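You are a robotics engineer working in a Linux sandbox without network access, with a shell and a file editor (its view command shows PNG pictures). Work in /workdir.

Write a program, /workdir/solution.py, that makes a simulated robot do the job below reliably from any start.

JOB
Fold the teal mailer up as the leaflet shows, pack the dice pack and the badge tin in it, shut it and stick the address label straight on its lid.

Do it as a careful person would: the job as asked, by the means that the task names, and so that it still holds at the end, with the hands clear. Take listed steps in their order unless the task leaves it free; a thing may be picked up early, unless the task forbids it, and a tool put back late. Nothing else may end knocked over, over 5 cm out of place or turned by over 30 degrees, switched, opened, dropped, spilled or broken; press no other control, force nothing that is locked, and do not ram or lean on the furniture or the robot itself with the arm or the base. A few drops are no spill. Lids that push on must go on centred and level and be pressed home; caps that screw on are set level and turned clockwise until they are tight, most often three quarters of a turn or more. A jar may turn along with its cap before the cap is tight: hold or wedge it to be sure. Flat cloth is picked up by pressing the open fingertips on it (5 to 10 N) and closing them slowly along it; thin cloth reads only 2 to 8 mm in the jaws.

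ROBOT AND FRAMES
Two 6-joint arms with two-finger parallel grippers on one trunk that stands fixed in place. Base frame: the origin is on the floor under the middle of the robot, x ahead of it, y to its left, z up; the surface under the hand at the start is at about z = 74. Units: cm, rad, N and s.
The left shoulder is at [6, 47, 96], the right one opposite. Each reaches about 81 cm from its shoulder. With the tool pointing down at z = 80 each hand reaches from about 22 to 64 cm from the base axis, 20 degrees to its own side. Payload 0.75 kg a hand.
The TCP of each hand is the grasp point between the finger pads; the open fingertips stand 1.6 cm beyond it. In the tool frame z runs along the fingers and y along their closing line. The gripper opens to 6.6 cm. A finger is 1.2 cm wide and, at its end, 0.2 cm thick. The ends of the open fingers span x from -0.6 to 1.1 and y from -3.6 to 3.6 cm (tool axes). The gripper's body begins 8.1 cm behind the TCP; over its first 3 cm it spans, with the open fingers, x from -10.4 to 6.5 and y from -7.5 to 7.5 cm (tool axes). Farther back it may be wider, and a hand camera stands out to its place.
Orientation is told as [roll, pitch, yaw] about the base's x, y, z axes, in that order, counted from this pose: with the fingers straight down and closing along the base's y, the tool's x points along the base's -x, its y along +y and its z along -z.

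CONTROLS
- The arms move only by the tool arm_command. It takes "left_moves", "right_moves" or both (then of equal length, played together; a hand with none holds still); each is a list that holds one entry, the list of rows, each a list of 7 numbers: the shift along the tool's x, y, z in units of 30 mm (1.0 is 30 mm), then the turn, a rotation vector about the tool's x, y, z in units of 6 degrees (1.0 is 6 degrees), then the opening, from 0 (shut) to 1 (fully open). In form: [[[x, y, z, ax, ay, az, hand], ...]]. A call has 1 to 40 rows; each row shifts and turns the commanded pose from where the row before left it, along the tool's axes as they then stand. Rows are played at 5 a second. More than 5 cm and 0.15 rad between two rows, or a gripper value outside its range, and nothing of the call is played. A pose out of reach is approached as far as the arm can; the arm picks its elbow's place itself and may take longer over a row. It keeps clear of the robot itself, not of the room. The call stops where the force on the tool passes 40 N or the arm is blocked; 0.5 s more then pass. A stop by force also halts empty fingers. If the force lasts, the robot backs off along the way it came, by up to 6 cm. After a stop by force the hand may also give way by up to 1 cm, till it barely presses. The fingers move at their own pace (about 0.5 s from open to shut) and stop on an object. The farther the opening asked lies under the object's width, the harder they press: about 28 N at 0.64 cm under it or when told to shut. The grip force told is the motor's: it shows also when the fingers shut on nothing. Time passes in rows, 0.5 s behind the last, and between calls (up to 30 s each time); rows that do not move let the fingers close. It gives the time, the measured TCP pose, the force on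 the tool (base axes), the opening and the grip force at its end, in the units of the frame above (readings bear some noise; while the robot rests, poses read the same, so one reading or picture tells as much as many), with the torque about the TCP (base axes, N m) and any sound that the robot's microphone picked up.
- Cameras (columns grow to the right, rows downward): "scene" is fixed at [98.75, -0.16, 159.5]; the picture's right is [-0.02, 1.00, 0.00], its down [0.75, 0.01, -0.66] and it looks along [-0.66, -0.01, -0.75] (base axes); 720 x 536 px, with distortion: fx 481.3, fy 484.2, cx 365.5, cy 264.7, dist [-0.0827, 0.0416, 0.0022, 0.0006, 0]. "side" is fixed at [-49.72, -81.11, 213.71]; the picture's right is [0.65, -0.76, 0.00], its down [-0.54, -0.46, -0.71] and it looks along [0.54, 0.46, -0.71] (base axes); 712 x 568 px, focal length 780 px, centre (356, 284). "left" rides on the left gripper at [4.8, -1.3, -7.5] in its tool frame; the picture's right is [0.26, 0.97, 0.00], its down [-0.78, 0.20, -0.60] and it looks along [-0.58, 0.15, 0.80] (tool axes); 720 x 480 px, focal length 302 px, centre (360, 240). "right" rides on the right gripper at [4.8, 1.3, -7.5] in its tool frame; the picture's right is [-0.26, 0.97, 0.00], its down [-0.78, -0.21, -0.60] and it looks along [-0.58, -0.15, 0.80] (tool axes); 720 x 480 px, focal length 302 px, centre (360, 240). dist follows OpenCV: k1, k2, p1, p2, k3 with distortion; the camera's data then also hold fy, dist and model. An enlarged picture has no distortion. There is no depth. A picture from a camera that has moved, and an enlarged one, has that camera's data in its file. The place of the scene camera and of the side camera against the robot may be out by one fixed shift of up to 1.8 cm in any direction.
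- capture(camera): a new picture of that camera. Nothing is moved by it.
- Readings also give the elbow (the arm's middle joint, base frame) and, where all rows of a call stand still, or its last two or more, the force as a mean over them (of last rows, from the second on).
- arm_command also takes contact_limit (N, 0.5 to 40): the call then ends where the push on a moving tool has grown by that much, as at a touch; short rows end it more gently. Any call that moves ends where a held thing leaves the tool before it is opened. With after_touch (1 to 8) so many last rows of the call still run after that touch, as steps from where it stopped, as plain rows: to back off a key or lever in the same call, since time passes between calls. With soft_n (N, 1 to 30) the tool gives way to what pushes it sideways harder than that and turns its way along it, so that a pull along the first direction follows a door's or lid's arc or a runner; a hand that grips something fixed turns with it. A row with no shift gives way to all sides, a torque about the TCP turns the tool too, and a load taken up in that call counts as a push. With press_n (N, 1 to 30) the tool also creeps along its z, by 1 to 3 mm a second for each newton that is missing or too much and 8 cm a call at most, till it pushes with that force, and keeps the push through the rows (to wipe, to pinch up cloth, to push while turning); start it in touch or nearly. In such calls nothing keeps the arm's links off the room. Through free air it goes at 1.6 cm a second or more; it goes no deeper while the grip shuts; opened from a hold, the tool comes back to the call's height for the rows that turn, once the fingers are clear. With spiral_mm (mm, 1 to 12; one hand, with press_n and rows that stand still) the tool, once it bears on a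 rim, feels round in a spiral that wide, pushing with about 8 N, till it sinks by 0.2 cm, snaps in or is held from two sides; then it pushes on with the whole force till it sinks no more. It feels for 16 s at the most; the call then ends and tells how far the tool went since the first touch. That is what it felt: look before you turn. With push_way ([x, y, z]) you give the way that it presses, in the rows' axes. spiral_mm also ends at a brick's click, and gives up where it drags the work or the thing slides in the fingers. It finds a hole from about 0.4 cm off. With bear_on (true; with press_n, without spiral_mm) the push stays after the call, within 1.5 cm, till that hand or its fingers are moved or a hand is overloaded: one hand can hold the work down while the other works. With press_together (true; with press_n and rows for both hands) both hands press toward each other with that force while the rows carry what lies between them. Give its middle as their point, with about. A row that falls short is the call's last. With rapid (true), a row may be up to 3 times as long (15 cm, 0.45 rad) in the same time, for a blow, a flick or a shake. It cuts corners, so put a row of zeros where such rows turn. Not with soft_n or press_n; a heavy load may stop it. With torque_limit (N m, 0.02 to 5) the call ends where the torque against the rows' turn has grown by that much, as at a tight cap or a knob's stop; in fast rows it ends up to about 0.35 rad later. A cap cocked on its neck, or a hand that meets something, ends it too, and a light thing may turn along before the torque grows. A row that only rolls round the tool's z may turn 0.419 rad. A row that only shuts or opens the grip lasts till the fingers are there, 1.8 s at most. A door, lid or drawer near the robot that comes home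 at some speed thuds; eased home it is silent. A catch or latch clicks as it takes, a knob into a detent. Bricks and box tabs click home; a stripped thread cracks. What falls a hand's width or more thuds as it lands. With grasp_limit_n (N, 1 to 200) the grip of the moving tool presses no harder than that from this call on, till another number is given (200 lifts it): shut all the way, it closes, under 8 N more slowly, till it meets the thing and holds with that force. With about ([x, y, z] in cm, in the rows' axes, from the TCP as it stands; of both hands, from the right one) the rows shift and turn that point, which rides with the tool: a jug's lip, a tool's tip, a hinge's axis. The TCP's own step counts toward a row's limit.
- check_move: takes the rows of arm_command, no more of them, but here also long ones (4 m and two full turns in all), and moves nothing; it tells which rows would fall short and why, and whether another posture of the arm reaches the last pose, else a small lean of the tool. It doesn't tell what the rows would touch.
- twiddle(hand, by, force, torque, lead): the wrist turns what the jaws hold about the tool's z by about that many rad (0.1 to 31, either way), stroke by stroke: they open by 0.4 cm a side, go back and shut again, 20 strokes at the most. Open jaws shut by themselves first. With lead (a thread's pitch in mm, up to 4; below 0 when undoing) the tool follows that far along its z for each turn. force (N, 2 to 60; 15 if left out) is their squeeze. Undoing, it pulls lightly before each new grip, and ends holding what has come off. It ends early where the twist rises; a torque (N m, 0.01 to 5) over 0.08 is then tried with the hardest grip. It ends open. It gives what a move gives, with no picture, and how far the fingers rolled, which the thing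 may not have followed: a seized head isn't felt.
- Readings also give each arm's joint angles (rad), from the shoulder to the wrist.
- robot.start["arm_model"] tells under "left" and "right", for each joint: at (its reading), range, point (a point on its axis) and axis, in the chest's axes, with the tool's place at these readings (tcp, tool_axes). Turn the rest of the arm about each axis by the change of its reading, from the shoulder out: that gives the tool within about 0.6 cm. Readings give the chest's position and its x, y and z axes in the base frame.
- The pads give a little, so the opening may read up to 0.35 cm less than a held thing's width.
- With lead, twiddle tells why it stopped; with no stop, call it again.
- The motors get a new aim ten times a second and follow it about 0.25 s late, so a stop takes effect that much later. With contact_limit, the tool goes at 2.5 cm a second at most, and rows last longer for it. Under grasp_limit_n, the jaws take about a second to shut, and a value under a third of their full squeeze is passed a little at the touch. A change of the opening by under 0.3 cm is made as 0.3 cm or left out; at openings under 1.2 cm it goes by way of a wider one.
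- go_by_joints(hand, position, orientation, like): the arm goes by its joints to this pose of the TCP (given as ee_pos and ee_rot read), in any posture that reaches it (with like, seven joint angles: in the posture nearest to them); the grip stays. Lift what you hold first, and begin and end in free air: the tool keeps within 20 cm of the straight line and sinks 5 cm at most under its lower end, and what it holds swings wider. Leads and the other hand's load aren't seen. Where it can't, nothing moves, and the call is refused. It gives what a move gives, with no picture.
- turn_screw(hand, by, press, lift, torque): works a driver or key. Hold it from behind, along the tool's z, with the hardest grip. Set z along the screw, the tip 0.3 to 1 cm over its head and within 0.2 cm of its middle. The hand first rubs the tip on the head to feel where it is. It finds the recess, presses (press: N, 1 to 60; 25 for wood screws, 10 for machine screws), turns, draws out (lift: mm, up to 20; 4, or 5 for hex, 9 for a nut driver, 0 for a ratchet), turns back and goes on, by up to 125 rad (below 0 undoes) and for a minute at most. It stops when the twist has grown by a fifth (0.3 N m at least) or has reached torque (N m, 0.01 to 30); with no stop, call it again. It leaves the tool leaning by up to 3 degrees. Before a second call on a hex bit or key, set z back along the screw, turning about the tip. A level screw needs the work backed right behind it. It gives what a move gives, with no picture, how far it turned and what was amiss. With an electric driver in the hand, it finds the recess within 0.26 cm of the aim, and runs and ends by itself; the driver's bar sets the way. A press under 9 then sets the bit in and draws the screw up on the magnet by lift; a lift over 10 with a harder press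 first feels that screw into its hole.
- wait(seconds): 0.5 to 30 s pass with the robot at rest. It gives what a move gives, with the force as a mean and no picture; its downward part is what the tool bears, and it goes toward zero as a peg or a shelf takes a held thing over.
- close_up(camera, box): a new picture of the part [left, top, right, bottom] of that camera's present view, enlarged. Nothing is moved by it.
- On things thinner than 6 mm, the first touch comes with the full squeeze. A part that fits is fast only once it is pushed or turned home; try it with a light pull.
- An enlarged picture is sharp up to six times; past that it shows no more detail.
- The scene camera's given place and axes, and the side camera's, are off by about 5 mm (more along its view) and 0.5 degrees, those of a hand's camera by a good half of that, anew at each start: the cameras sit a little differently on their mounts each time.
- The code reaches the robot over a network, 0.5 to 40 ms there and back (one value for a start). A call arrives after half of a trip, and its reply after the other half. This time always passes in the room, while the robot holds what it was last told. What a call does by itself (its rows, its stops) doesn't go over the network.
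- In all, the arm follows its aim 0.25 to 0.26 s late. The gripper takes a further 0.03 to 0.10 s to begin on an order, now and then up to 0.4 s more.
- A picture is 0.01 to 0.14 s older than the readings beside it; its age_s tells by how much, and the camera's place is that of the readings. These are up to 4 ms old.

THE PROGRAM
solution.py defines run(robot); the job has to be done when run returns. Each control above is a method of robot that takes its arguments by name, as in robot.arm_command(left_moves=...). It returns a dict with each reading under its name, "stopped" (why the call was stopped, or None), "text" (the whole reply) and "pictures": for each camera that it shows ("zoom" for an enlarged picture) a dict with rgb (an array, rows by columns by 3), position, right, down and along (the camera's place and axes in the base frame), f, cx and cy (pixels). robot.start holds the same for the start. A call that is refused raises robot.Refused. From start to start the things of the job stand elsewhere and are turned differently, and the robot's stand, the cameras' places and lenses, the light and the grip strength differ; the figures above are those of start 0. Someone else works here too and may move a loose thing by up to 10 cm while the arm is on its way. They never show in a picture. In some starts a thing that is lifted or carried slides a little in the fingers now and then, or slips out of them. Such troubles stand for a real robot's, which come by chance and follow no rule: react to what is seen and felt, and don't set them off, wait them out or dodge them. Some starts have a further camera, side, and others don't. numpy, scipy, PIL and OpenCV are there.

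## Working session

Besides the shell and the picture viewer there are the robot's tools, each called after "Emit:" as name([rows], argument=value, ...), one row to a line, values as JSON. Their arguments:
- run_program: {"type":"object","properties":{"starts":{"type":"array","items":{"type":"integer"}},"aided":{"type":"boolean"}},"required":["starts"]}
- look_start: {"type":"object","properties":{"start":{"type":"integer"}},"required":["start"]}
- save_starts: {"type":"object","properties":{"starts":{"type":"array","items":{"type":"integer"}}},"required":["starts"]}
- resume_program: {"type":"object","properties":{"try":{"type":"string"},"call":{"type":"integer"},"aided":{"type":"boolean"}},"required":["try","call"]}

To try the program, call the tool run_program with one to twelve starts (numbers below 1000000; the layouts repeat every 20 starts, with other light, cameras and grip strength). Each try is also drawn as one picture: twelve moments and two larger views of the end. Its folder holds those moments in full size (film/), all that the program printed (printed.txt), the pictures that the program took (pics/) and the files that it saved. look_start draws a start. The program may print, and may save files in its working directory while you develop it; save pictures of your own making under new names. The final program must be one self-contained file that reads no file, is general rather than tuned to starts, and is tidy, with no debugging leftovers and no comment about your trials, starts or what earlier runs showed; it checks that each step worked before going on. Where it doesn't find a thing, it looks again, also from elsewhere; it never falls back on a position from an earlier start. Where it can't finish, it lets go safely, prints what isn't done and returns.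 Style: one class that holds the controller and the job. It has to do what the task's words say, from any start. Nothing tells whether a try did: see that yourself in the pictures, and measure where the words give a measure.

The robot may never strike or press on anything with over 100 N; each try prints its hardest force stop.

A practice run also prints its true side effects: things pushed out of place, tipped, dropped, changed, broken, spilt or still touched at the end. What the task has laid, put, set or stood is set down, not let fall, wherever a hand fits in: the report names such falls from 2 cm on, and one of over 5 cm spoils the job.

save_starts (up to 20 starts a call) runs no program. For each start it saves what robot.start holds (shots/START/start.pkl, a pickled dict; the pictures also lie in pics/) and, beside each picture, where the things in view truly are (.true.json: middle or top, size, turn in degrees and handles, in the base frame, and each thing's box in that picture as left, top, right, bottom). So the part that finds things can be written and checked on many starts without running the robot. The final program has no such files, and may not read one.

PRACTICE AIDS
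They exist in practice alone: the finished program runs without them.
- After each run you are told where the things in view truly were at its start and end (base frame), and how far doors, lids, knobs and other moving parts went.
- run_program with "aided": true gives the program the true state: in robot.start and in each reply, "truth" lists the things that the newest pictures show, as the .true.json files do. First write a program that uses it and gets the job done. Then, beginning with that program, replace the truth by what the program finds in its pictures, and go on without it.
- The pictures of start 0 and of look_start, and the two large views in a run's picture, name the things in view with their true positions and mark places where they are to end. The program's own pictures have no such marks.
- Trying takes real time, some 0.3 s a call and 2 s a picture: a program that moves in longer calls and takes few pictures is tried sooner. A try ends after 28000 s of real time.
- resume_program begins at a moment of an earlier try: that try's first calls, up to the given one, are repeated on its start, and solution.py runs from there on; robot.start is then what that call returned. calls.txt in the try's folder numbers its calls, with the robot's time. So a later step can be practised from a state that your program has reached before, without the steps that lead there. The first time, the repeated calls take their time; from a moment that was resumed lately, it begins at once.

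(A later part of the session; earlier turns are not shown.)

```bash
cd /workdir && sed -n 1309,1631p solution.py
```

```text
    # The loose things

    def look_over(self, side, spot, height, floor=0):
        """A view of a spot on the table from above."""
        heading = np.arctan2(spot[1] - SHOULDERS[side][1], spot[0] - SHOULDERS[side][0])
        at, Q = self.in_box((*spot[:2], heading))
        self.swing({side: key(at + Q @ vec(-height * .4, 0, floor + height), Q @ ry(-10) @ DOWN, 1)})
        return self.look(side)

    def seek(self, side, name):
        """Looks for a thing where it was last seen, then from one spot after another, and closes in on it."""
        floor = FEEDER_TOP if name == LABEL else 0
        spots = [(self.places[name], 13)] if name in self.places else []
        for spot, height in spots + [(spot, 22) for spot in SEARCH[side]]:
            for _ in range(3):
                try:
                    met, place = self.find_thing(self.look_over(side, spot, height, floor), name, floor)
                except RuntimeError:
                    break
                if met < .35:
                    break
                if met > .65 and height < 20 and np.linalg.norm(place[:2] - spot[:2]) < 4:
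                    self.places[name] = place
                    return place
                spot, height = place, 13
        raise RuntimeError(f'the {name} is not to be seen')

    def room(self, side, poses):
        """How much room the joints, and the hand before the robot's own platform, have in (tip, tool axes) poses."""
        least = .6
        for at, wanted in poses:
            try:
                q = self.solve(side, at - wanted @ TIP, wanted)
            except RuntimeError:
                return -np.inf
            tcp, R = self.true_pose(side, q, self.cal[side])
            x, _, z = (tcp + HAND_CORNERS @ R.T).T
            gap = np.maximum(x - PLATFORM[0], z - PLATFORM[1]).min()
            askew = np.linalg.norm(turn_vector(R.T @ box_frame(self.box)[1] @ wanted))
            least = min(least, (q - Q_LOW).min() - askew, (Q_HIGH - q).min() - askew, q[4] - .1, gap / 4)
        return least

    def grasp_for(self, name, place):
        """The left hand's axes for taking a thing: across its width if it can, with the fingers clear of its neighbour."""
        at, Q = self.in_box(place)
        others = [self.in_box(spot)[0] for other, spot in self.places.items() if other not in (name, LABEL)]
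        choices = []
        for angle in range(0, 360, 90 if name == DICE else 20):
            about = (Q if name == DICE else np.eye(3)) @ rz(angle)
            awkward = sum(max(0, 5 - np.linalg.norm(at + about[:, 0] * x - other)) for other in others for x in (-3.6, 3.6))
            awkward += .7 * (name == DICE and angle % 180 == 0)
            for aside, back in ((0, 14), (0, 24), (0, 4), (8, 14), (-8, 14)):
                R = about @ lean(LEFT, aside, back, 180)
                room = self.room(LEFT, [(at + shift, R) for shift in (UP * .75, UP * 5, UP * 5 - R[:, 2] * 7)])
                choices.append((room - awkward - .02 * abs(aside) - .01 * abs(back - 14) + .05 * about[0, 0], R))
        return at + UP * .75, max(choices, key=lambda choice: choice[0])[1]

    def pick(self, name):
        """Takes a thing off the table, after a last look from right above it."""
        place = self.seek(LEFT, name)
        for _ in range(4):
            at, R = self.grasp_for(name, place)
            self.swing({LEFT: key(at - R[:, 2] * 7 + UP * 4, R, 1)})
            self.go(LEFT, key(at - R[:, 2] * 7))
            met, seen = self.find_thing(self.look(LEFT), name, 0)
            if met > .6 and np.linalg.norm(seen[:2] - place[:2]) < 1.2 and (name == TIN or abs(np.sin(seen[2] - place[2])) < .15):
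                break
            self.go(LEFT, key(at + UP * 11))
            place = seen if met > .6 else self.seek(LEFT, name)
        else:
            raise RuntimeError(f'the {name} does not lie still')
        at = self.in_box(seen)[0] + UP * .75
        self.go(LEFT, key(at - R[:, 2] * 2.5), key(at, rows=4), key(rows=2), key(jaw=0, rows=4), key(rows=2))
        if self.width(LEFT) > 1.3:
            self.go(LEFT, key(at + UP * 4.5, rows=3))
        if self.width(LEFT) < 1.3:
            raise RuntimeError(f'the {name} was missed')

    def put(self, at, back_off):
        """Sets the held thing down and lets go."""
        self.go(LEFT, key(at + UP * 2), key(at, rows=4), key(rows=2))
        held = self.width(LEFT)
        self.go(LEFT, key(jaw=min(1, (held + 1.1) / SPAN), rows=3), key(rows=3), key(at + back_off))
        if held < 1.3:
            raise RuntimeError('it slipped out of the fingers')

    def clutter(self, spot):
        """How far the colours around a spot differ, which is little where the table is bare."""
        view = self.look_over(LEFT, spot, 18)
        pixels = project(vec(*spot, TABLE) + DISC, view['eye'], view['axes'])[0]
        colours = cv2.GaussianBlur(view['image'], (0, 0), 1.5) + 10
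        return np.ptp(np.percentile(sample(colours[..., 2] / colours.sum(2), pixels), (1, 99)))

    def make_room(self):
        """Moves a thing aside that lies where the left side wall is to be worked."""
        def in_the_way(name):
            return 27 < self.places[name][0] < 61 and self.places[name][1] < 31

        def move_aside(name):
            spot = min(SPARE_SPOTS, key=lambda spot: max(self.clutter(spot), .03))
            self.pick(name)
            at = self.in_box((*spot, 0))[0] + UP * .8
            turns = [rz(angle) @ self.goal(LEFT)[1] for angle in sorted(range(-180, 180, 30), key=abs)]
            R = max(turns, key=lambda R: min(.3, self.room(LEFT, [(at, R), (at + UP * 10, R)])))
            self.swing({LEFT: key(at + UP * 4.5, R)})
            self.put(at, UP * 10)
            self.places[name] = vec(*spot, 0)
            self.seek(LEFT, name)
            self.stand_by(LEFT)

        for name in (DICE, TIN):
            self.seek(LEFT, name)
        self.stand_by(LEFT)
        for name in (DICE, TIN):
            self.insist(lambda: move_aside(name), lambda: not in_the_way(name))

    def is_packed(self, name):
        return name in self.places and (np.abs(self.in_box(self.places[name])[0][:2]) < (7, 4.2)).all()

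    def look_inside(self, name):
        self.go(LEFT, key((0, -2, 11), jaw=1))
        met, place = self.find_thing(self.look(LEFT), name, CARD)
        if met > .4 and abs(self.in_box(place)[0][0]) < 7:
            self.places[name] = place
        self.go(LEFT, key((-18, -6, 14)))
        self.stand_by(LEFT)

    def pack(self, name, x):
        """Carries a thing low to the mailer and sets it down inside; one that got lost may have landed there too."""
        R = lean(LEFT, 0, 14, 180)
        try:
            self.pick(name)
            self.swing({LEFT: key((-26, -1, 5.3), R)})
            self.go(LEFT, key((-15, -2, 5.3)), key((-13, -2, 8.5)), key((x, -1.5, 8.5)), key((x, -.5, 6)))
            self.put(vec(x, -.5, 1.1), vec(0, -1.5, 8))
        except RuntimeError as trouble:
            print('Trying again:', trouble)
            self.withdraw()
            self.swing({LEFT: key((-18, -6, 14), R, 1)})
        self.look_inside(name)

    def peel_label(self):
        """The right hand pinches the label's free corner and lifts it off the feeder; returns its bearing on the label."""
        place = self.seek(RIGHT, LABEL)
        middle, Q = self.in_box((*place[:2], SQUARE + (place[2] - SQUARE + np.pi / 2) % np.pi - np.pi / 2))
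        corner = middle + Q @ LABEL_CORNER + UP * FEEDER_TOP

        def ease(choice):
            bearing, by = choice
            R, landing = Q @ rz(-bearing) @ lean(RIGHT, by), rz(-bearing) @ lean(RIGHT, 79)
            poses = [(corner + shift, R) for shift in (0, R[:, 2] * (-3, -3, 0), UP * 8, UP * 8 - R[:, 2] * 5)]
            poses += [(LABEL_SPOT + LABEL_CORNER + shift, landing) for shift in (UP, UP * 6, vec(12, -2, 10))]
            return min(self.room(RIGHT, poses), .3) - .004 * abs(bearing - 18) - .015 * (72 - by)

        bearing, by = max(((bearing, by) for bearing in range(-6, 28, 3) for by in (72, 66, 60)), key=ease)
        R = Q @ rz(-bearing) @ lean(RIGHT, by)
        way = unit(R[:, 2] * [1, 1, 0])
        self.swing({RIGHT: key(corner - way * 5 + UP * 10, R, .4)})
        self.go(RIGHT, key(corner - way * 3), key(corner, rows=5), key(rows=3), key(jaw=0, rows=4), key(rows=4))
        self.go(RIGHT, *[key(corner + Q @ vec(0, y, z), rows=6) for y, z in ((0, 1), (0, 2.5), (.5, 5), (0, 8))])
        return bearing

    def lay_label(self):
        """Lines the label up over the lid and lands it far corner first; the left hand holds it while the right slips out."""
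        def landing(height, by):
            slack = 9.2 - np.sqrt(9.2 ** 2 - min(height, 3.3) ** 2)
            return key(corner + unit([-6.9, 6.1, 0]) * slack + UP * height, about @ lean(RIGHT, by), rows=6)

        bearing = self.peel_label()
        corner, about = LABEL_SPOT + LABEL_CORNER, rz(-bearing)
        self.swing({RIGHT: key(corner + [12, -2, 10], about @ lean(RIGHT, 76))})
        self.go(RIGHT, key(corner + UP * 6, about @ lean(RIGHT, 80)), key(rows=5))
        middle, Q = self.see_label(HELD_LABEL, 6)
        spin = rz(-min(np.degrees(np.arctan2(Q[1, 0], Q[0, 0])), WIDEST_BEARING - bearing))
        corner, about = LABEL_SPOT + spin @ (corner - middle), spin @ about
        self.go(RIGHT, *[landing(height, 80) for height in (6, 3.5, 2.5, 1.6)], landing(1, 78))
        spot = LABEL_SPOT + [-1.7, .5, 0]
        self.swing({LEFT: key(spot + [-3, 0, 7], lean(LEFT, 20, 0, -90), .55)})
        self.go(LEFT, key(spot + UP * 3), key(spot + UP, rows=2), key(spot, push=-7 * UP, rows=5), key(rows=3))
        self.go(RIGHT, key(jaw=.15, rows=3, finger=lower(about @ lean(RIGHT, 78))), key(rows=3))
        self.go(RIGHT, key(self.goal(RIGHT)[0] + about @ [3, 0, 0], rows=6), key(corner + [10, -3, 6]))
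        self.labelled = True
        self.stand_by(RIGHT)
        self.leave(LEFT, key(spot + [-1, 0, 5]))

    def see_label(self, name, height):
        """Middle and axes of the label at a height over the lid."""
        met, place = 0, None
        for x, y in ((-1, -1), (-3, -4), (-3, 2)):
            if met < .65:
                self.swing({LEFT: key(LABEL_SPOT + [x, y, height + 10], lean(LEFT, 6, 3), 1)})
                met, place = max((met, place), self.find_thing(self.look(LEFT), name, LID_TOP + height), key=lambda found: found[0])
        if met < .45:
            raise RuntimeError('the label is not to be seen over the lid')
        middle, Q = self.in_box(place)
        return middle + UP * LID_TOP, Q * [np.sign(Q[0, 0]), np.sign(Q[0, 0]), 1]

    def rub_label(self):
        """Presses the label on all over."""
        middle, Q = self.see_label(LABEL, 0)
        dabs = []
        for spread in (1.4, 3.8, 6.2):
            for y in (0, 1.4, 2.8, -1.4, -2.8):
                at = middle + Q[:, 1] * y
                dabs += [key(at + UP * .8, Q @ lean(LEFT, 0, 8), spread / SPAN, 2), key(at, push=-4 * UP, rows=3),
                         key(at + UP * .8, push=0, rows=2)]
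        self.go(LEFT, key(middle + UP * 3), *dabs)
        self.leave(LEFT, key(middle + UP * 6))

    # The job

    def find_mailer(self):
        self.park()
        self.box = self.search_card([self.look(side) for side in HANDS])
        self.insist(lambda: self.calibrate(FIRST_LOOKS), lambda: self.sightings)

    def square_up(self):
        self.lay(FOR_LID, lambda: self.drag(FOR_LID, 11.5, 2.5))
        self.insist(lambda: self.calibrate(SECOND_LOOKS), lambda: len(self.sightings) > 1)

    def fold_back(self):
        def next_step():
            if self.folds['back'] < 54:
                return self.raise_back()
            return self.set_back() if self.lies_at(FOR_BACK, 1.8) else self.drag(FOR_BACK, 16, -2.5)

        self.insist(next_step, lambda: self.folds['back'] > 87,
                    {'back': (0, 110), 'lid': (-4, 28), 'left back ear': (-60, 10), 'right back ear': (-60, 10)}, tries=12)

    def fold_front(self):
        self.lay(FOR_FRONT, lambda: self.drag(FOR_FRONT, 16, -2.5))
        self.insist(self.raise_front, lambda: self.folds['front'] > 10, {'front': (0, 40), 'left front ear': (0, 40)}, tries=6)
        self.insist(self.set_front, lambda: self.folds['front'] > 85,
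                    {'front': (0, 110), 'left front ear': (-60, 20), 'right front ear': (-60, 20)})

    def fold_ears_in(self, side):
        ears = {f'{HANDS[side]} {wall} ear': (-70, 110) for wall in ('front', 'back')}
        self.bring(side, FOR_SIDE[side])
        self.insist(lambda: self.fold_ears(side), lambda: all(self.folds[ear] > 75 for ear in ears), ears)

    def fold_side(self, side):
        outer, top, inner = (f'{HANDS[side]} {name}' for name in ('outer wall', 'wall top', 'inner wall'))
        heels = cycle((3 * (side == RIGHT), 0))
        self.insist(lambda: self.pry_side(side, next(heels)), lambda: self.folds[outer] > 7, {outer: (0, 40)}, tries=6)
        self.insist(lambda: self.raise_side(side), lambda: self.folds[outer] > 35, {outer: (0, 80)})
        if side == RIGHT:
            self.bring(side, FOR_REST)
        self.insist(lambda: self.crease_side(side), lambda: self.folds[top] + self.folds[inner] > 25,
                    {top: (0, 70), outer: (30, 70)})

    def lock_side(self, side):
        outer, top, inner = (f'{HANDS[side]} {name}' for name in ('outer wall', 'wall top', 'inner wall'))
        self.clicked = False
        self.insist(lambda: self.roll_side(side), lambda: self.clicked and self.folds[outer] > 82,
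                    {outer: (38, 94), top: (30, 94), inner: (2, 110)})
        self.locked |= {name for name in NAMES if name.startswith(HANDS[side]) and 'wing' not in name}
        self.folds.update(dict.fromkeys(self.locked, 90))
        self.unpinch(-side)

    def pack_things(self):
        for name, x in ((TIN, 3.3), (DICE, -3.3)):
            self.insist(lambda: self.pack(name, x), lambda: self.is_packed(name), tries=6)

    def fold_wings(self):
        self.outlook = HIGH_OUTLOOK
        for side in HANDS:
            name = HANDS[side] + ' wing'
            self.insist(lambda: self.fold_wing(side), lambda: self.folds[name] > 87, {name: (0, 110), 'lid': (-10, 18)})

    def shut(self):
        def next_step():
            if self.folds['lid'] > 22:
                return self.press_lid() if self.folds['lid'] > 66 else self.reopen()
            if not self.lies_at(FOR_REST, 2.2):
                return self.put_back()
            return self.crease_tuck() if self.folds['tuck'] < 25 else self.shut_lid(next(levers))

        levers = cycle((4.3, 4.9, 3.6))
        self.insist(next_step, lambda: self.folds['lid'] > 76 and self.mismatch < .2, {'lid': (-10, 94), 'tuck': (-46, 90)}, tries=14)

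    def stick_label(self):
        self.insist(self.lay_label, lambda: self.labelled, tries=3)
        self.rub_label()
        self.survey()
        middle, Q = self.see_label(LABEL, 0)
        if np.linalg.norm(middle - LABEL_SPOT) > 1.5 or abs(Q[1, 0]) > .1:
            raise RuntimeError('the label sits askew')

    def stages(self):
        return [('finding the mailer', self.find_mailer),
                ('making room', self.make_room),
                ('laying the mailer square', self.square_up),
                ('folding the back wall', self.fold_back),
                ('folding the front wall', self.fold_front),
                ('folding the left ears', lambda: self.fold_ears_in(LEFT)),
                ('raising the left wall', lambda: self.fold_side(LEFT)),
                ('locking the left wall', lambda: self.lock_side(LEFT)),
                ('folding the right ears', lambda: self.fold_ears_in(RIGHT)),
                ('raising the right wall', lambda: self.fold_side(RIGHT)),
                ('locking the right wall', lambda: self.lock_side(RIGHT)),
                ('packing', self.pack_things),
                ('folding the wings', self.fold_wings),
                ('shutting the lid', self.shut),
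                ('sticking the label on', self.stick_label)]

    def run(self):
        stages = self.stages()
        for i, (_, stage) in enumerate(stages):
            try:
                stage()
            except RuntimeError as trouble:
                print(f"Not done: {', '.join(name for name, _ in stages[i:])} ({trouble}).")
                break
        else:
            print('The mailer is folded, packed, shut and labelled.')
        try:
            self.withdraw()
        except RuntimeError as trouble:
            print(f'The hands are not parked ({trouble}).')


def run(robot):
    MailerPacker(robot).run()
```

```bash
cd /workdir && cat dev/m; ls runs/136_start203/pics | grep png | tr '\n' ' '; sed -n 255,330p runs/136_start203/calls.txt | cut -c1-60 | paste - - - 
```

```text
#!/usr/bin/env python3
import sys,glob,cv2,numpy as np,os
# usage: m run cols scale [crop=x0,y0,x1,y1] names...
d=sorted(glob.glob('/workdir/runs/*'))[-1] if sys.argv[1]=='.' else glob.glob(f'/workdir/runs/{sys.argv[1]}*')[0]
cols=int(sys.argv[2]); w=int(sys.argv[3]); args=sys.argv[4:]; crop=None
if args[0].startswith('crop='): crop=list(map(int,args.pop(0)[5:].split(',')))
a=[]
for n in args:
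    for f in sorted(glob.glob(f'{d}/{n}*.png' if '/' in n else f'{d}/pics/{n}*.png')):
        im=cv2.imread(f)
        if crop: im=im[crop[1]:crop[3],crop[0]:crop[2]]
        hh=a[0].shape[0] if a else int(w*im.shape[0]/im.shape[1])
        im=cv2.resize(im,(w,hh),interpolation=cv2.INTER_AREA if w<im.shape[1] else cv2.INTER_CUBIC); cv2.putText(im,os.path.basename(f)[:-4],(3,14),0,.5,(0,0,255),1); a.append(im)
while len(a)%cols: a.append(a[0]*0)
cv2.imwrite('/workdir/v/a.png',np.vstack([np.hstack(a[i:i+cols]) for i in range(0,len(a),cols)]))
000_left.png 000_right.png 000_scene.png 000_side.png 003_left.png 004_right.png 007_left.png 008_right.png 010_left.png 011_right.png 014_left.png 015_right.png 017_left.png 018_right.png 021_left.png 022_right.png 025_left.png 026_right.png 028_left.png 031_left.png 033_left.png 035_left.png 045_left.png 046_right.png 048_left.png 049_right.png 051_left.png 052_right.png 055_left.png 056_right.png 060_left.png 061_right.png 064_left.png 065_right.png 095_left.png 096_right.png 099_left.png 100_right.png 107_left.png 108_right.png 128_left.png 129_right.png 144_left.png 145_right.png 152_left.png 153_right.png 172_left.png 173_right.png 194_left.png 195_right.png 200_left.png 201_right.png 212_left.png 213_right.png 226_left.png 227_right.png 233_left.png 234_right.png 242_left.png 243_right.png 257_left.png 258_right.png 264_left.png 265_right.png 276_left.png 277_right.png 286_left.png 287_right.png 293_left.png 294_right.png 296_left.png 297_right.png 305_left.png 306_right.png 318_left.png 319_right.png 323_left.png 326_left.png 335_left.png 338_left.png 339_right.png 341_left.png 344_left.png 354_left.png 357_left.png 358_right.png 370_left.png 371_right.png 383_left.png 384_right.png 398_left.png 399_right.png 419_left.png 420_right.png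 422_right.png 424_right.png 431_left.png 441_left.png 442_right.png 444_left.png 451_left.png 452_right.png 454_left.png 255 689.6 s arm_command	256 689.6 s capture	257 689.6 s capture
258 692.1 s arm_command	259 695.5 s arm_command	260 700.5 s arm_command
261 703.0 s wait	262 706.9 s arm_command	263 711.6 s arm_command
264 711.6 s capture	265 711.7 s capture	266 716.9 s arm_command
267 722.8 s arm_command	268 726.4 s arm_command	269 729.3 s arm_command
270 731.4 s arm_command	271 733.9 s arm_command	272 740.6 s arm_command
273 746.2 s wait	274 747.9 s arm_command	275 756.0 s arm_command
276 756.0 s capture	277 756.1 s capture	278 761.8 s arm_command
279 767.5 s arm_command	280 771.0 s arm_command	281 771.0 s capture
282 775.8 s arm_command	283 776.7 s arm_command	284 776.7 s capture
285 780.7 s arm_command	286 781.8 s arm_command	287 785.1 s arm_command
288 788.9 s arm_command	289 791.0 s arm_command	290 793.7 s arm_command
291 794.6 s arm_command	292 794.6 s capture	293 796.9 s arm_command
294 803.0 s arm_command	295 803.0 s capture	296 803.1 s capture
297 807.0 s arm_command	298 807.0 s capture	299 812.9 s arm_command
300 813.8 s arm_command	301 813.8 s capture	302 817.6 s arm_command
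303 818.7 s arm_command	304 827.3 s arm_command	305 831.3 s arm_command
306 834.4 s arm_command	307 836.5 s arm_command	308 839.3 s arm_command
309 840.2 s arm_command	310 840.2 s capture	311 842.5 s arm_command
312 848.7 s arm_command	313 848.7 s capture	314 848.8 s capture
315 855.9 s arm_command	316 857.2 s arm_command	317 861.8 s arm_command
318 863.7 s arm_command	319 869.0 s arm_command	320 873.5 s wait
321 875.9 s arm_command	322 877.6 s arm_command	323 880.9 s arm_command
324 889.2 s arm_command	325 889.2 s capture	326 889.3 s capture
327 896.0 s arm_command	328 897.3 s arm_command	329 901.7 s arm_command
330 903.2 s arm_command		
```

```bash
cd /workdir && cat > dev/inside.py <<'EOF'
import sys,glob,os,cv2,numpy as np
ims=[]
for d in sorted(glob.glob(f'/workdir/runs/{sys.argv[1]}_*')):
    P=sorted((int(os.path.basename(f)[:3]),os.path.basename(f)[4:-4],f) for f in glob.glob(d+'/pics/*.png') if not os.path.basename(f).startswith('000'))
    S={(n,c) for n,c,_ in P}
    ronly=[n for n,c,_ in P if c=='right' and (n-1,'left') not in S]
    lonly=[(n,f) for n,c,f in P if c=='left' and (n+1,'right') not in S and n<ronly[0]]
    last=[f for n,c,f in P if c=='left'][-1]
    for f in (lonly[-1][1],last):
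        im=cv2.resize(cv2.imread(f),(330,220),interpolation=cv2.INTER_AREA); cv2.putText(im,d[-3:]+' '+os.path.basename(f)[:3],(3,14),0,.5,(0,0,255),1); ims.append(im)
while len(ims)%4: ims.append(ims[0]*0)
cv2.imwrite('/workdir/v/a.png',np.vstack([np.hstack(ims[i:i+4]) for i in range(0,len(ims),4)]))
EOF
python3 dev/inside.py 136; sed -n 384,590p solution.py
```

```text
    # Moving

    def call(self, name, **arguments):
        try:
            reply = getattr(self.robot, name)(**arguments)
        except self.robot.Refused as refusal:
            raise RuntimeError(f'{name} was refused: {refusal}') from None
        if 'left_ee_pos' in reply:
            self.reading = reply
        self.clicked |= 'click' in reply['text']
        return reply

    def wait(self, seconds):
        self.call('wait', seconds=seconds)

    def width(self, side):
        return self.reading[HANDS[side] + '_width']

    def strain(self, side):
        return np.linalg.norm(self.reading[HANDS[side] + '_ft_force'])

    def joints(self, side):
        return np.delete(self.reading[HANDS[side] + '_joint angles'], 2)

    def take_over(self, side):
        """Carries on from where the arm now is."""
        R = Rotation.from_euler('xyz', self.reading[HANDS[side] + '_ee_rot']).as_matrix() @ DOWN
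        self.sent[side] = vec(*self.reading[HANDS[side] + '_ee_pos']), R
        self.aim[side], self.push[side] = self.joints(side), np.zeros(3)
        self.jaw[side] = float(np.clip(self.width(side) / SPAN, 0, 1))

    def true_pose(self, side, q, cal):
        tcp, R = arm_chain(side, q + cal[:6])[:2]
        return tcp + cal[6:9], R

    def tool(self, side, q):
        """TCP and tool axes in the mailer's frame."""
        tcp, R = self.true_pose(side, q, self.cal[side])
        origin, B = box_frame(self.box)
        return B.T @ (tcp - origin), B.T @ R

    def tip(self, side):
        """Where the leading fingertip has got to."""
        tcp, R = self.tool(side, self.joints(side))
        return tcp + R @ fingertip(self.width(side) / SPAN, self.finger[side])

    def goal(self, side):
        """Where the leading fingertip was sent, and the tool's axes there."""
        tcp, R = self.tool(side, self.aim[side])
        return tcp + R @ fingertip(self.jaw[side], self.finger[side]), R

    def solve(self, side, tcp, R, near=None):
        """Joint angles for a pose in the mailer's frame; at the end of a joint's range the tool turns a little."""
        origin, B = box_frame(self.box)
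        tip, R = origin + B @ (tcp + R @ TIP) - self.cal[side][6:9], B @ R
        offsets = self.cal[side][:6]
        q = arm_joints(side, tip - R @ TIP, R)
        if near is not None:
            q -= 2 * np.pi * np.round((q - offsets - near) / (2 * np.pi))

        def residuals(q):
            at, Q = arm_chain(side, q)[:2]
            return np.r_[(at + Q @ TIP - tip) * 2, turn_vector(R.T @ Q)]

        low, high = Q_LOW + offsets, Q_HIGH + offsets
        if (q < low).any() or (q > high).any():
            q = least_squares(residuals, np.clip(q, low + .01, high - .01), bounds=(low, high), max_nfev=30).x
            if np.linalg.norm(residuals(q)) > .3:
                raise RuntimeError(f'the {HANDS[side]} hand cannot reach {np.round(tcp, 1)}')
        return q - offsets

    def trace(self, side, keys, pace):
        """Straight steps through the waypoints: joints, opening, push and the finger that pushes."""
        tcp, R = self.tool(side, self.aim[side])
        q, jaw, push, finger, steps = self.aim[side], self.jaw[side], self.push[side], self.finger[side], []
        for waypoint in keys:
            finger = waypoint.get('finger', finger)
            at = tcp + R @ fingertip(jaw, finger)
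            shift = waypoint.get('at', at) - at
            spin = turn_vector(R.T @ waypoint.get('R', R))
            opens, grows = waypoint.get('jaw', jaw) - jaw, waypoint.get('push', push) - push
            count = int(np.ceil(max(np.linalg.norm(shift) / pace, np.linalg.norm(spin) / .1,
                                    np.linalg.norm(grows * [1, 1, .4]) / 2.5, waypoint['rows'])))
            for _ in range(count):
                at, R, jaw, push = at + shift / count, R @ turn(spin / count), jaw + opens / count, push + grows / count
                tcp = at - R @ fingertip(jaw, finger)
                q = self.solve(side, tcp, R, q)
                steps.append((q, jaw, push.round(6), finger))
        return steps

    def lead(self, side, steps):
        """The poses to command, so that sag, friction and the push leave the soft joints on their steps."""
        poses = []
        for q, jaw, push, finger in steps:
            self.sense[side] = np.clip(self.sense[side] + (q - self.aim[side]) / .002, -1, 1)
            self.aim[side], self.jaw[side], self.push[side], self.finger[side] = q, jaw, push, finger
            tcp, R, axes, places = arm_chain(side, q + self.cal[side][:6])
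            load = np.cross(axes, tcp + R @ fingertip(jaw, finger) - places) @ box_frame(self.box)[1] @ push / 100
            weight = gravity_torque(side, q)
            friction = (FRICTION + LOAD_FRICTION * np.abs(weight)) * self.sense[side]
            poses.append((*arm_chain(side, q - SAG * weight + friction + load / STIFFNESS)[:2], jaw))
        return poses

    def jump(self, side, tcp, R, like):
        """Commands a pose outright, so that the commanded pose is known again."""
        self.call('go_by_joints', hand=HANDS[side], position=tcp.tolist(), like=np.insert(like, 2, 0).tolist(),
                  orientation=Rotation.from_matrix(R @ DOWN).as_euler('xyz').tolist())
        self.sent[side] = tcp, R

    def send(self, poses):
        """Commands equally many poses of one hand or both; returns those that a harmless stop left over."""
        rows, aims = {side: [] for side in poses}, []
        for i, ends in enumerate(zip(*poses.values())):
            legs = {side: (*self.sent[side], *end) for side, end in zip(poses, ends)}
            count = int(np.ceil(max(max(np.linalg.norm(to - at) / 4.8, np.linalg.norm(turn_vector(R.T @ Q)) / .14, 1)
                                    for at, R, to, Q, _ in legs.values())))
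            aims += [i] * count
            for side, (at, R, to, Q, jaw) in legs.items():
                spin = turn_vector(R.T @ Q) / count
                rows[side] += [np.r_[(to - at) @ R @ turn(spin * j) / count / 3, np.degrees(spin) / 6,
                                     np.clip(jaw, 0, 1)].tolist() for j in range(count)]
                self.sent[side] = to, Q
        for first in range(0, len(aims), 40):
            reply = self.call('arm_command', **{HANDS[side] + '_moves': [rows[side][first:first + 40]] for side in rows})
            let_go = re.search(r'row (\d+) \((\w+) hand\): the held thing left', reply['stopped'] or '')
            if let_go and self.jaw[RIGHT if let_go[2] == 'right' else LEFT] > .1:
                i = aims[min(first + int(let_go[1]), len(aims) - 1)]
                rest = {side: poses[side][i:] if side in poses else [(*self.sent[side], self.jaw[side])] * (aims[-1] + 1 - i)
                        for side in HANDS}
                for side in HANDS:
                    self.jump(side, *rest[side][0][:2], self.joints(side))
                return rest
            if reply['stopped'] or 'out of reach' in reply['text']:
                raise RuntimeError(f"the arm stopped: {reply['stopped'] or 'out of reach'}")

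    def play(self, steps):
        """Plays the steps of one hand or both; raises where the arms did not follow."""
        count = max(map(len, steps.values()))
        poses = {side: self.lead(side, path + path[-1:] * (count - len(path))) for side, path in steps.items()}
        for _ in range(count + 2):
            poses = poses and self.send(poses)
        if any(np.abs(self.joints(side) - self.aim[side]).max() > .8 for side in steps):
            raise RuntimeError('an arm took another posture')

    def move(self, keys, pace=2.5):
        self.play({side: self.trace(side, waypoints, pace) for side, waypoints in keys.items()})

    def go(self, side, *keys, pace=2.5):
        self.move({side: keys}, pace)

    def swing(self, goals):
        """Takes the hands through free air, joint by joint, to one waypoint each."""
        steps = {}
        for side, goal in goals.items():
            jaw, finger = goal.get('jaw', self.jaw[side]), goal.get('finger', 0)
            q = self.solve(side, goal['at'] - goal['R'] @ fingertip(jaw, finger), goal['R'])
            count = int(np.abs(q - self.aim[side]).max() / .07) + 1
            steps[side] = [(q, jaw, np.zeros(3), finger) for q in np.linspace(self.aim[side], q, count + 1)[1:]]
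        self.play(steps)

    def squared(self):
        """Turns directions meant for a mailer that lies square to the robot into the mailer's frame."""
        return turn([0, 0, SQUARE - self.box[2]])

    def in_box(self, place):
        """Middle and axes, in the mailer's frame, of a place (x, y, turn) on the table."""
        origin, B = box_frame(self.box)
        at, R = box_frame(place)
        return B.T @ (at - origin), B.T @ R

    def holds(self, side):
        return self.push[side].any()

    def stand_by(self, *sides):
        """Brings the hands to the place from which they look at the mailer."""
        Q = self.squared()
        (x, y, z), by = self.outlook
        self.swing({side: key(Q @ vec(side * x, y, z), Q @ lean(side, by, 3), 1) for side in sides})

    def leave(self, side, *keys):
        """Takes a hand's push off and leads it away through the waypoints."""
        self.go(side, key(push=0, rows=2), *keys)
        self.stand_by(side)

    def park(self):
        for side in HANDS:
            tcp = vec(32, -26 * side, 101)
            self.jump(side, tcp, DOWN, arm_joints(side, tcp, DOWN))
            self.take_over(side)
            self.sent[side] = tcp, DOWN

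    def withdraw(self):
        """Takes every push off, opens both hands, draws them back along their fingers and parks them."""
        for side in HANDS:
            self.take_over(side)
            with suppress(RuntimeError):
                self.jump(side, self.sent[side][0] + UP * .7, self.sent[side][1], self.joints(side))
        for side, hand in HANDS.items():
            at, R = self.sent[side]
            jaw = min(1, self.jaw[side] + .2)
            clear = np.clip(TABLE + 26 - (at - R[:, 2] * 6)[2], 0, 12)
            rows = [[0, 0, 0, 0, 0, 0, jaw]] * 4 + [[0, 0, -.4, 0, 0, 0, jaw]] * 5
            rows += [[*map(float, R[2] * clear / 15), 0, 0, 0, jaw]] * 5
            self.call('arm_command', **{hand + '_moves': [rows]})
        self.park()

    # Seeing
```

View /workdir/v/a.png

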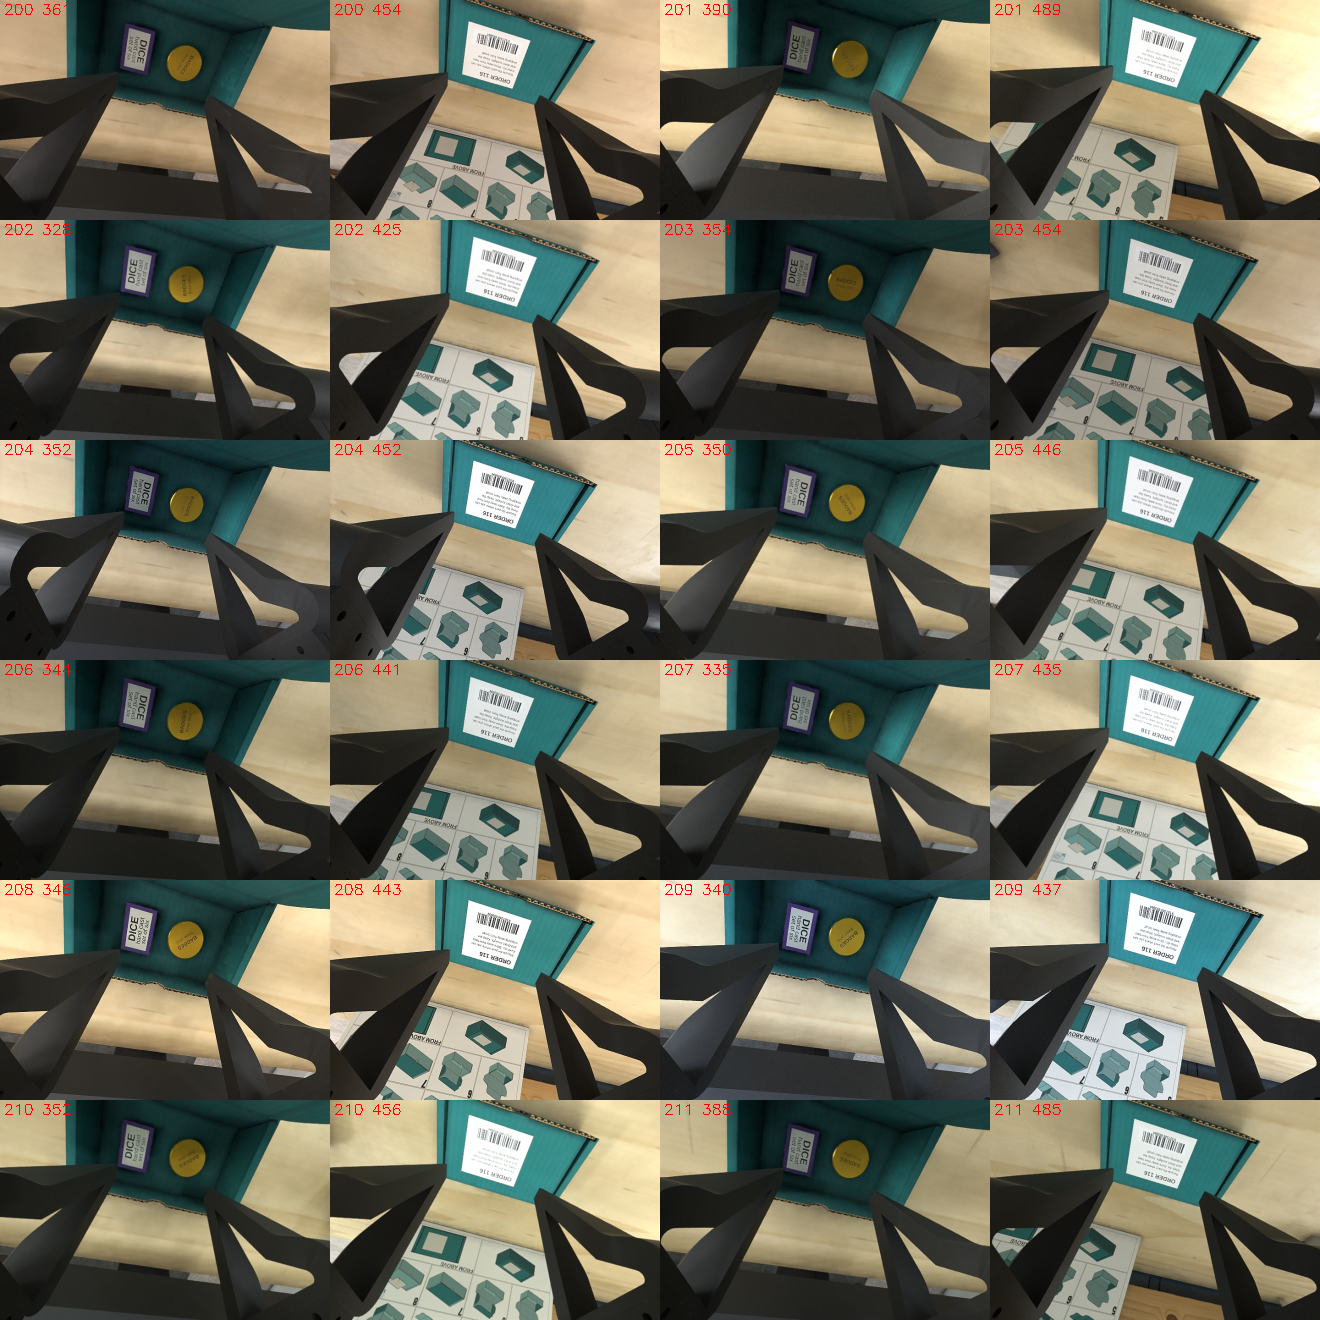

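```bash
cd /workdir && grep -n "go_by_joints" runs/136_start203/calls.txt | cut -d: -f2- | paste - - - - ; grep -n "def insist" -A32 solution.py; sed -n 26,75p runs/136_start203/calls.txt | cut -c1-60 | paste - - - -
```

```text
1 1.0 s go_by_joints	2 3.0 s go_by_joints	71 173.0 s go_by_joints	72 173.8 s go_by_joints
75 183.0 s go_by_joints	76 184.2 s go_by_joints	358 1002.7 s go_by_joints	359 1003.4 s go_by_joints
361 1008.9 s go_by_joints	362 1009.7 s go_by_joints	405 1145.1 s go_by_joints	406 1145.9 s go_by_joints
409 1154.3 s go_by_joints	410 1156.3 s go_by_joints		
862:    def insist(self, step, done, scan=None, tries=4):
863-        """Repeats a step until it has worked, looking at the mailer after each go."""
864-        for _ in range(tries):
865-            if done():
866-                return
867-            try:
868-                step()
869-                self.survey(scan)
870-            except RuntimeError as trouble:
871-                print('Trying again:', trouble)
872-                self.withdraw()
873-                self.box = self.search_card([self.look(side) for side in HANDS])
874-                self.stand_by(*HANDS)
875-                self.survey(scan)
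876-        if not done():
877-            raise RuntimeError('the card does not stay as it should')
878-
879-    def lies_at(self, place, leeway):
880-        return np.linalg.norm((self.box - (*place, SQUARE)) * (.75, .75, 13)) < leeway
881-
882-    def lay(self, place, step):
883-        """Brings the mailer square to a place, with more leeway after each go."""
884-        leeway = iter(np.linspace(1, 2.5, 6))
885-        self.insist(step, lambda: self.lies_at(place, next(leeway)), tries=5)
886-
887-    def way_to(self, place, pace):
888-        """Shifts and turns, in the mailer's frame, that take it square to a place."""
889-        shift, spin = self.in_box((*place, SQUARE))[0], SQUARE - self.box[2]
890-        count = int(max(2, np.linalg.norm(shift) / pace, abs(spin) / .06))
891-        return [(shift * u, turn(UP * spin * u)) for u in np.arange(1, count + 1) / count]
892-
893-    def drag(self, place, x, y):
894-        """Slides the mailer under two fingertips; it ends away from the robot, which takes up the joints' play."""
26 49.5 s capture	27 52.2 s arm_command	28 52.2 s capture	29 54.2 s arm_command
30 54.2 s capture	31 58.2 s arm_command	32 61.5 s arm_command	33 63.5 s arm_command
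34 66.0 s arm_command	35 68.3 s arm_command	36 71.2 s arm_command	37 71.2 s capture
38 71.2 s capture	39 72.5 s arm_command	40 72.5 s capture	41 72.6 s capture
42 75.3 s arm_command	43 75.3 s capture	44 75.4 s capture	45 80.4 s arm_command
46 80.4 s capture	47 80.5 s capture	48 89.1 s arm_command	49 90.6 s arm_command
50 90.6 s capture	51 90.7 s capture	52 111.5 s arm_command	53 111.5 s capture
54 111.5 s capture	55 115.4 s arm_command	56 118.0 s arm_command	57 121.5 s arm_command
58 123.8 s arm_command	59 124.9 s arm_command	60 127.4 s arm_command	61 135.1 s arm_command
62 140.0 s arm_command	63 142.5 s arm_command	64 149.3 s arm_command	65 152.1 s arm_command
66 157.2 s arm_command	67 159.7 s arm_command	68 166.4 s arm_command	69 168.9 s arm_command
70 172.2 s arm_command	71 173.0 s go_by_joints	72 173.8 s go_by_joints	73 175.9 s arm_command
74 179.4 s arm_command	75 183.0 s go_by_joints		
```

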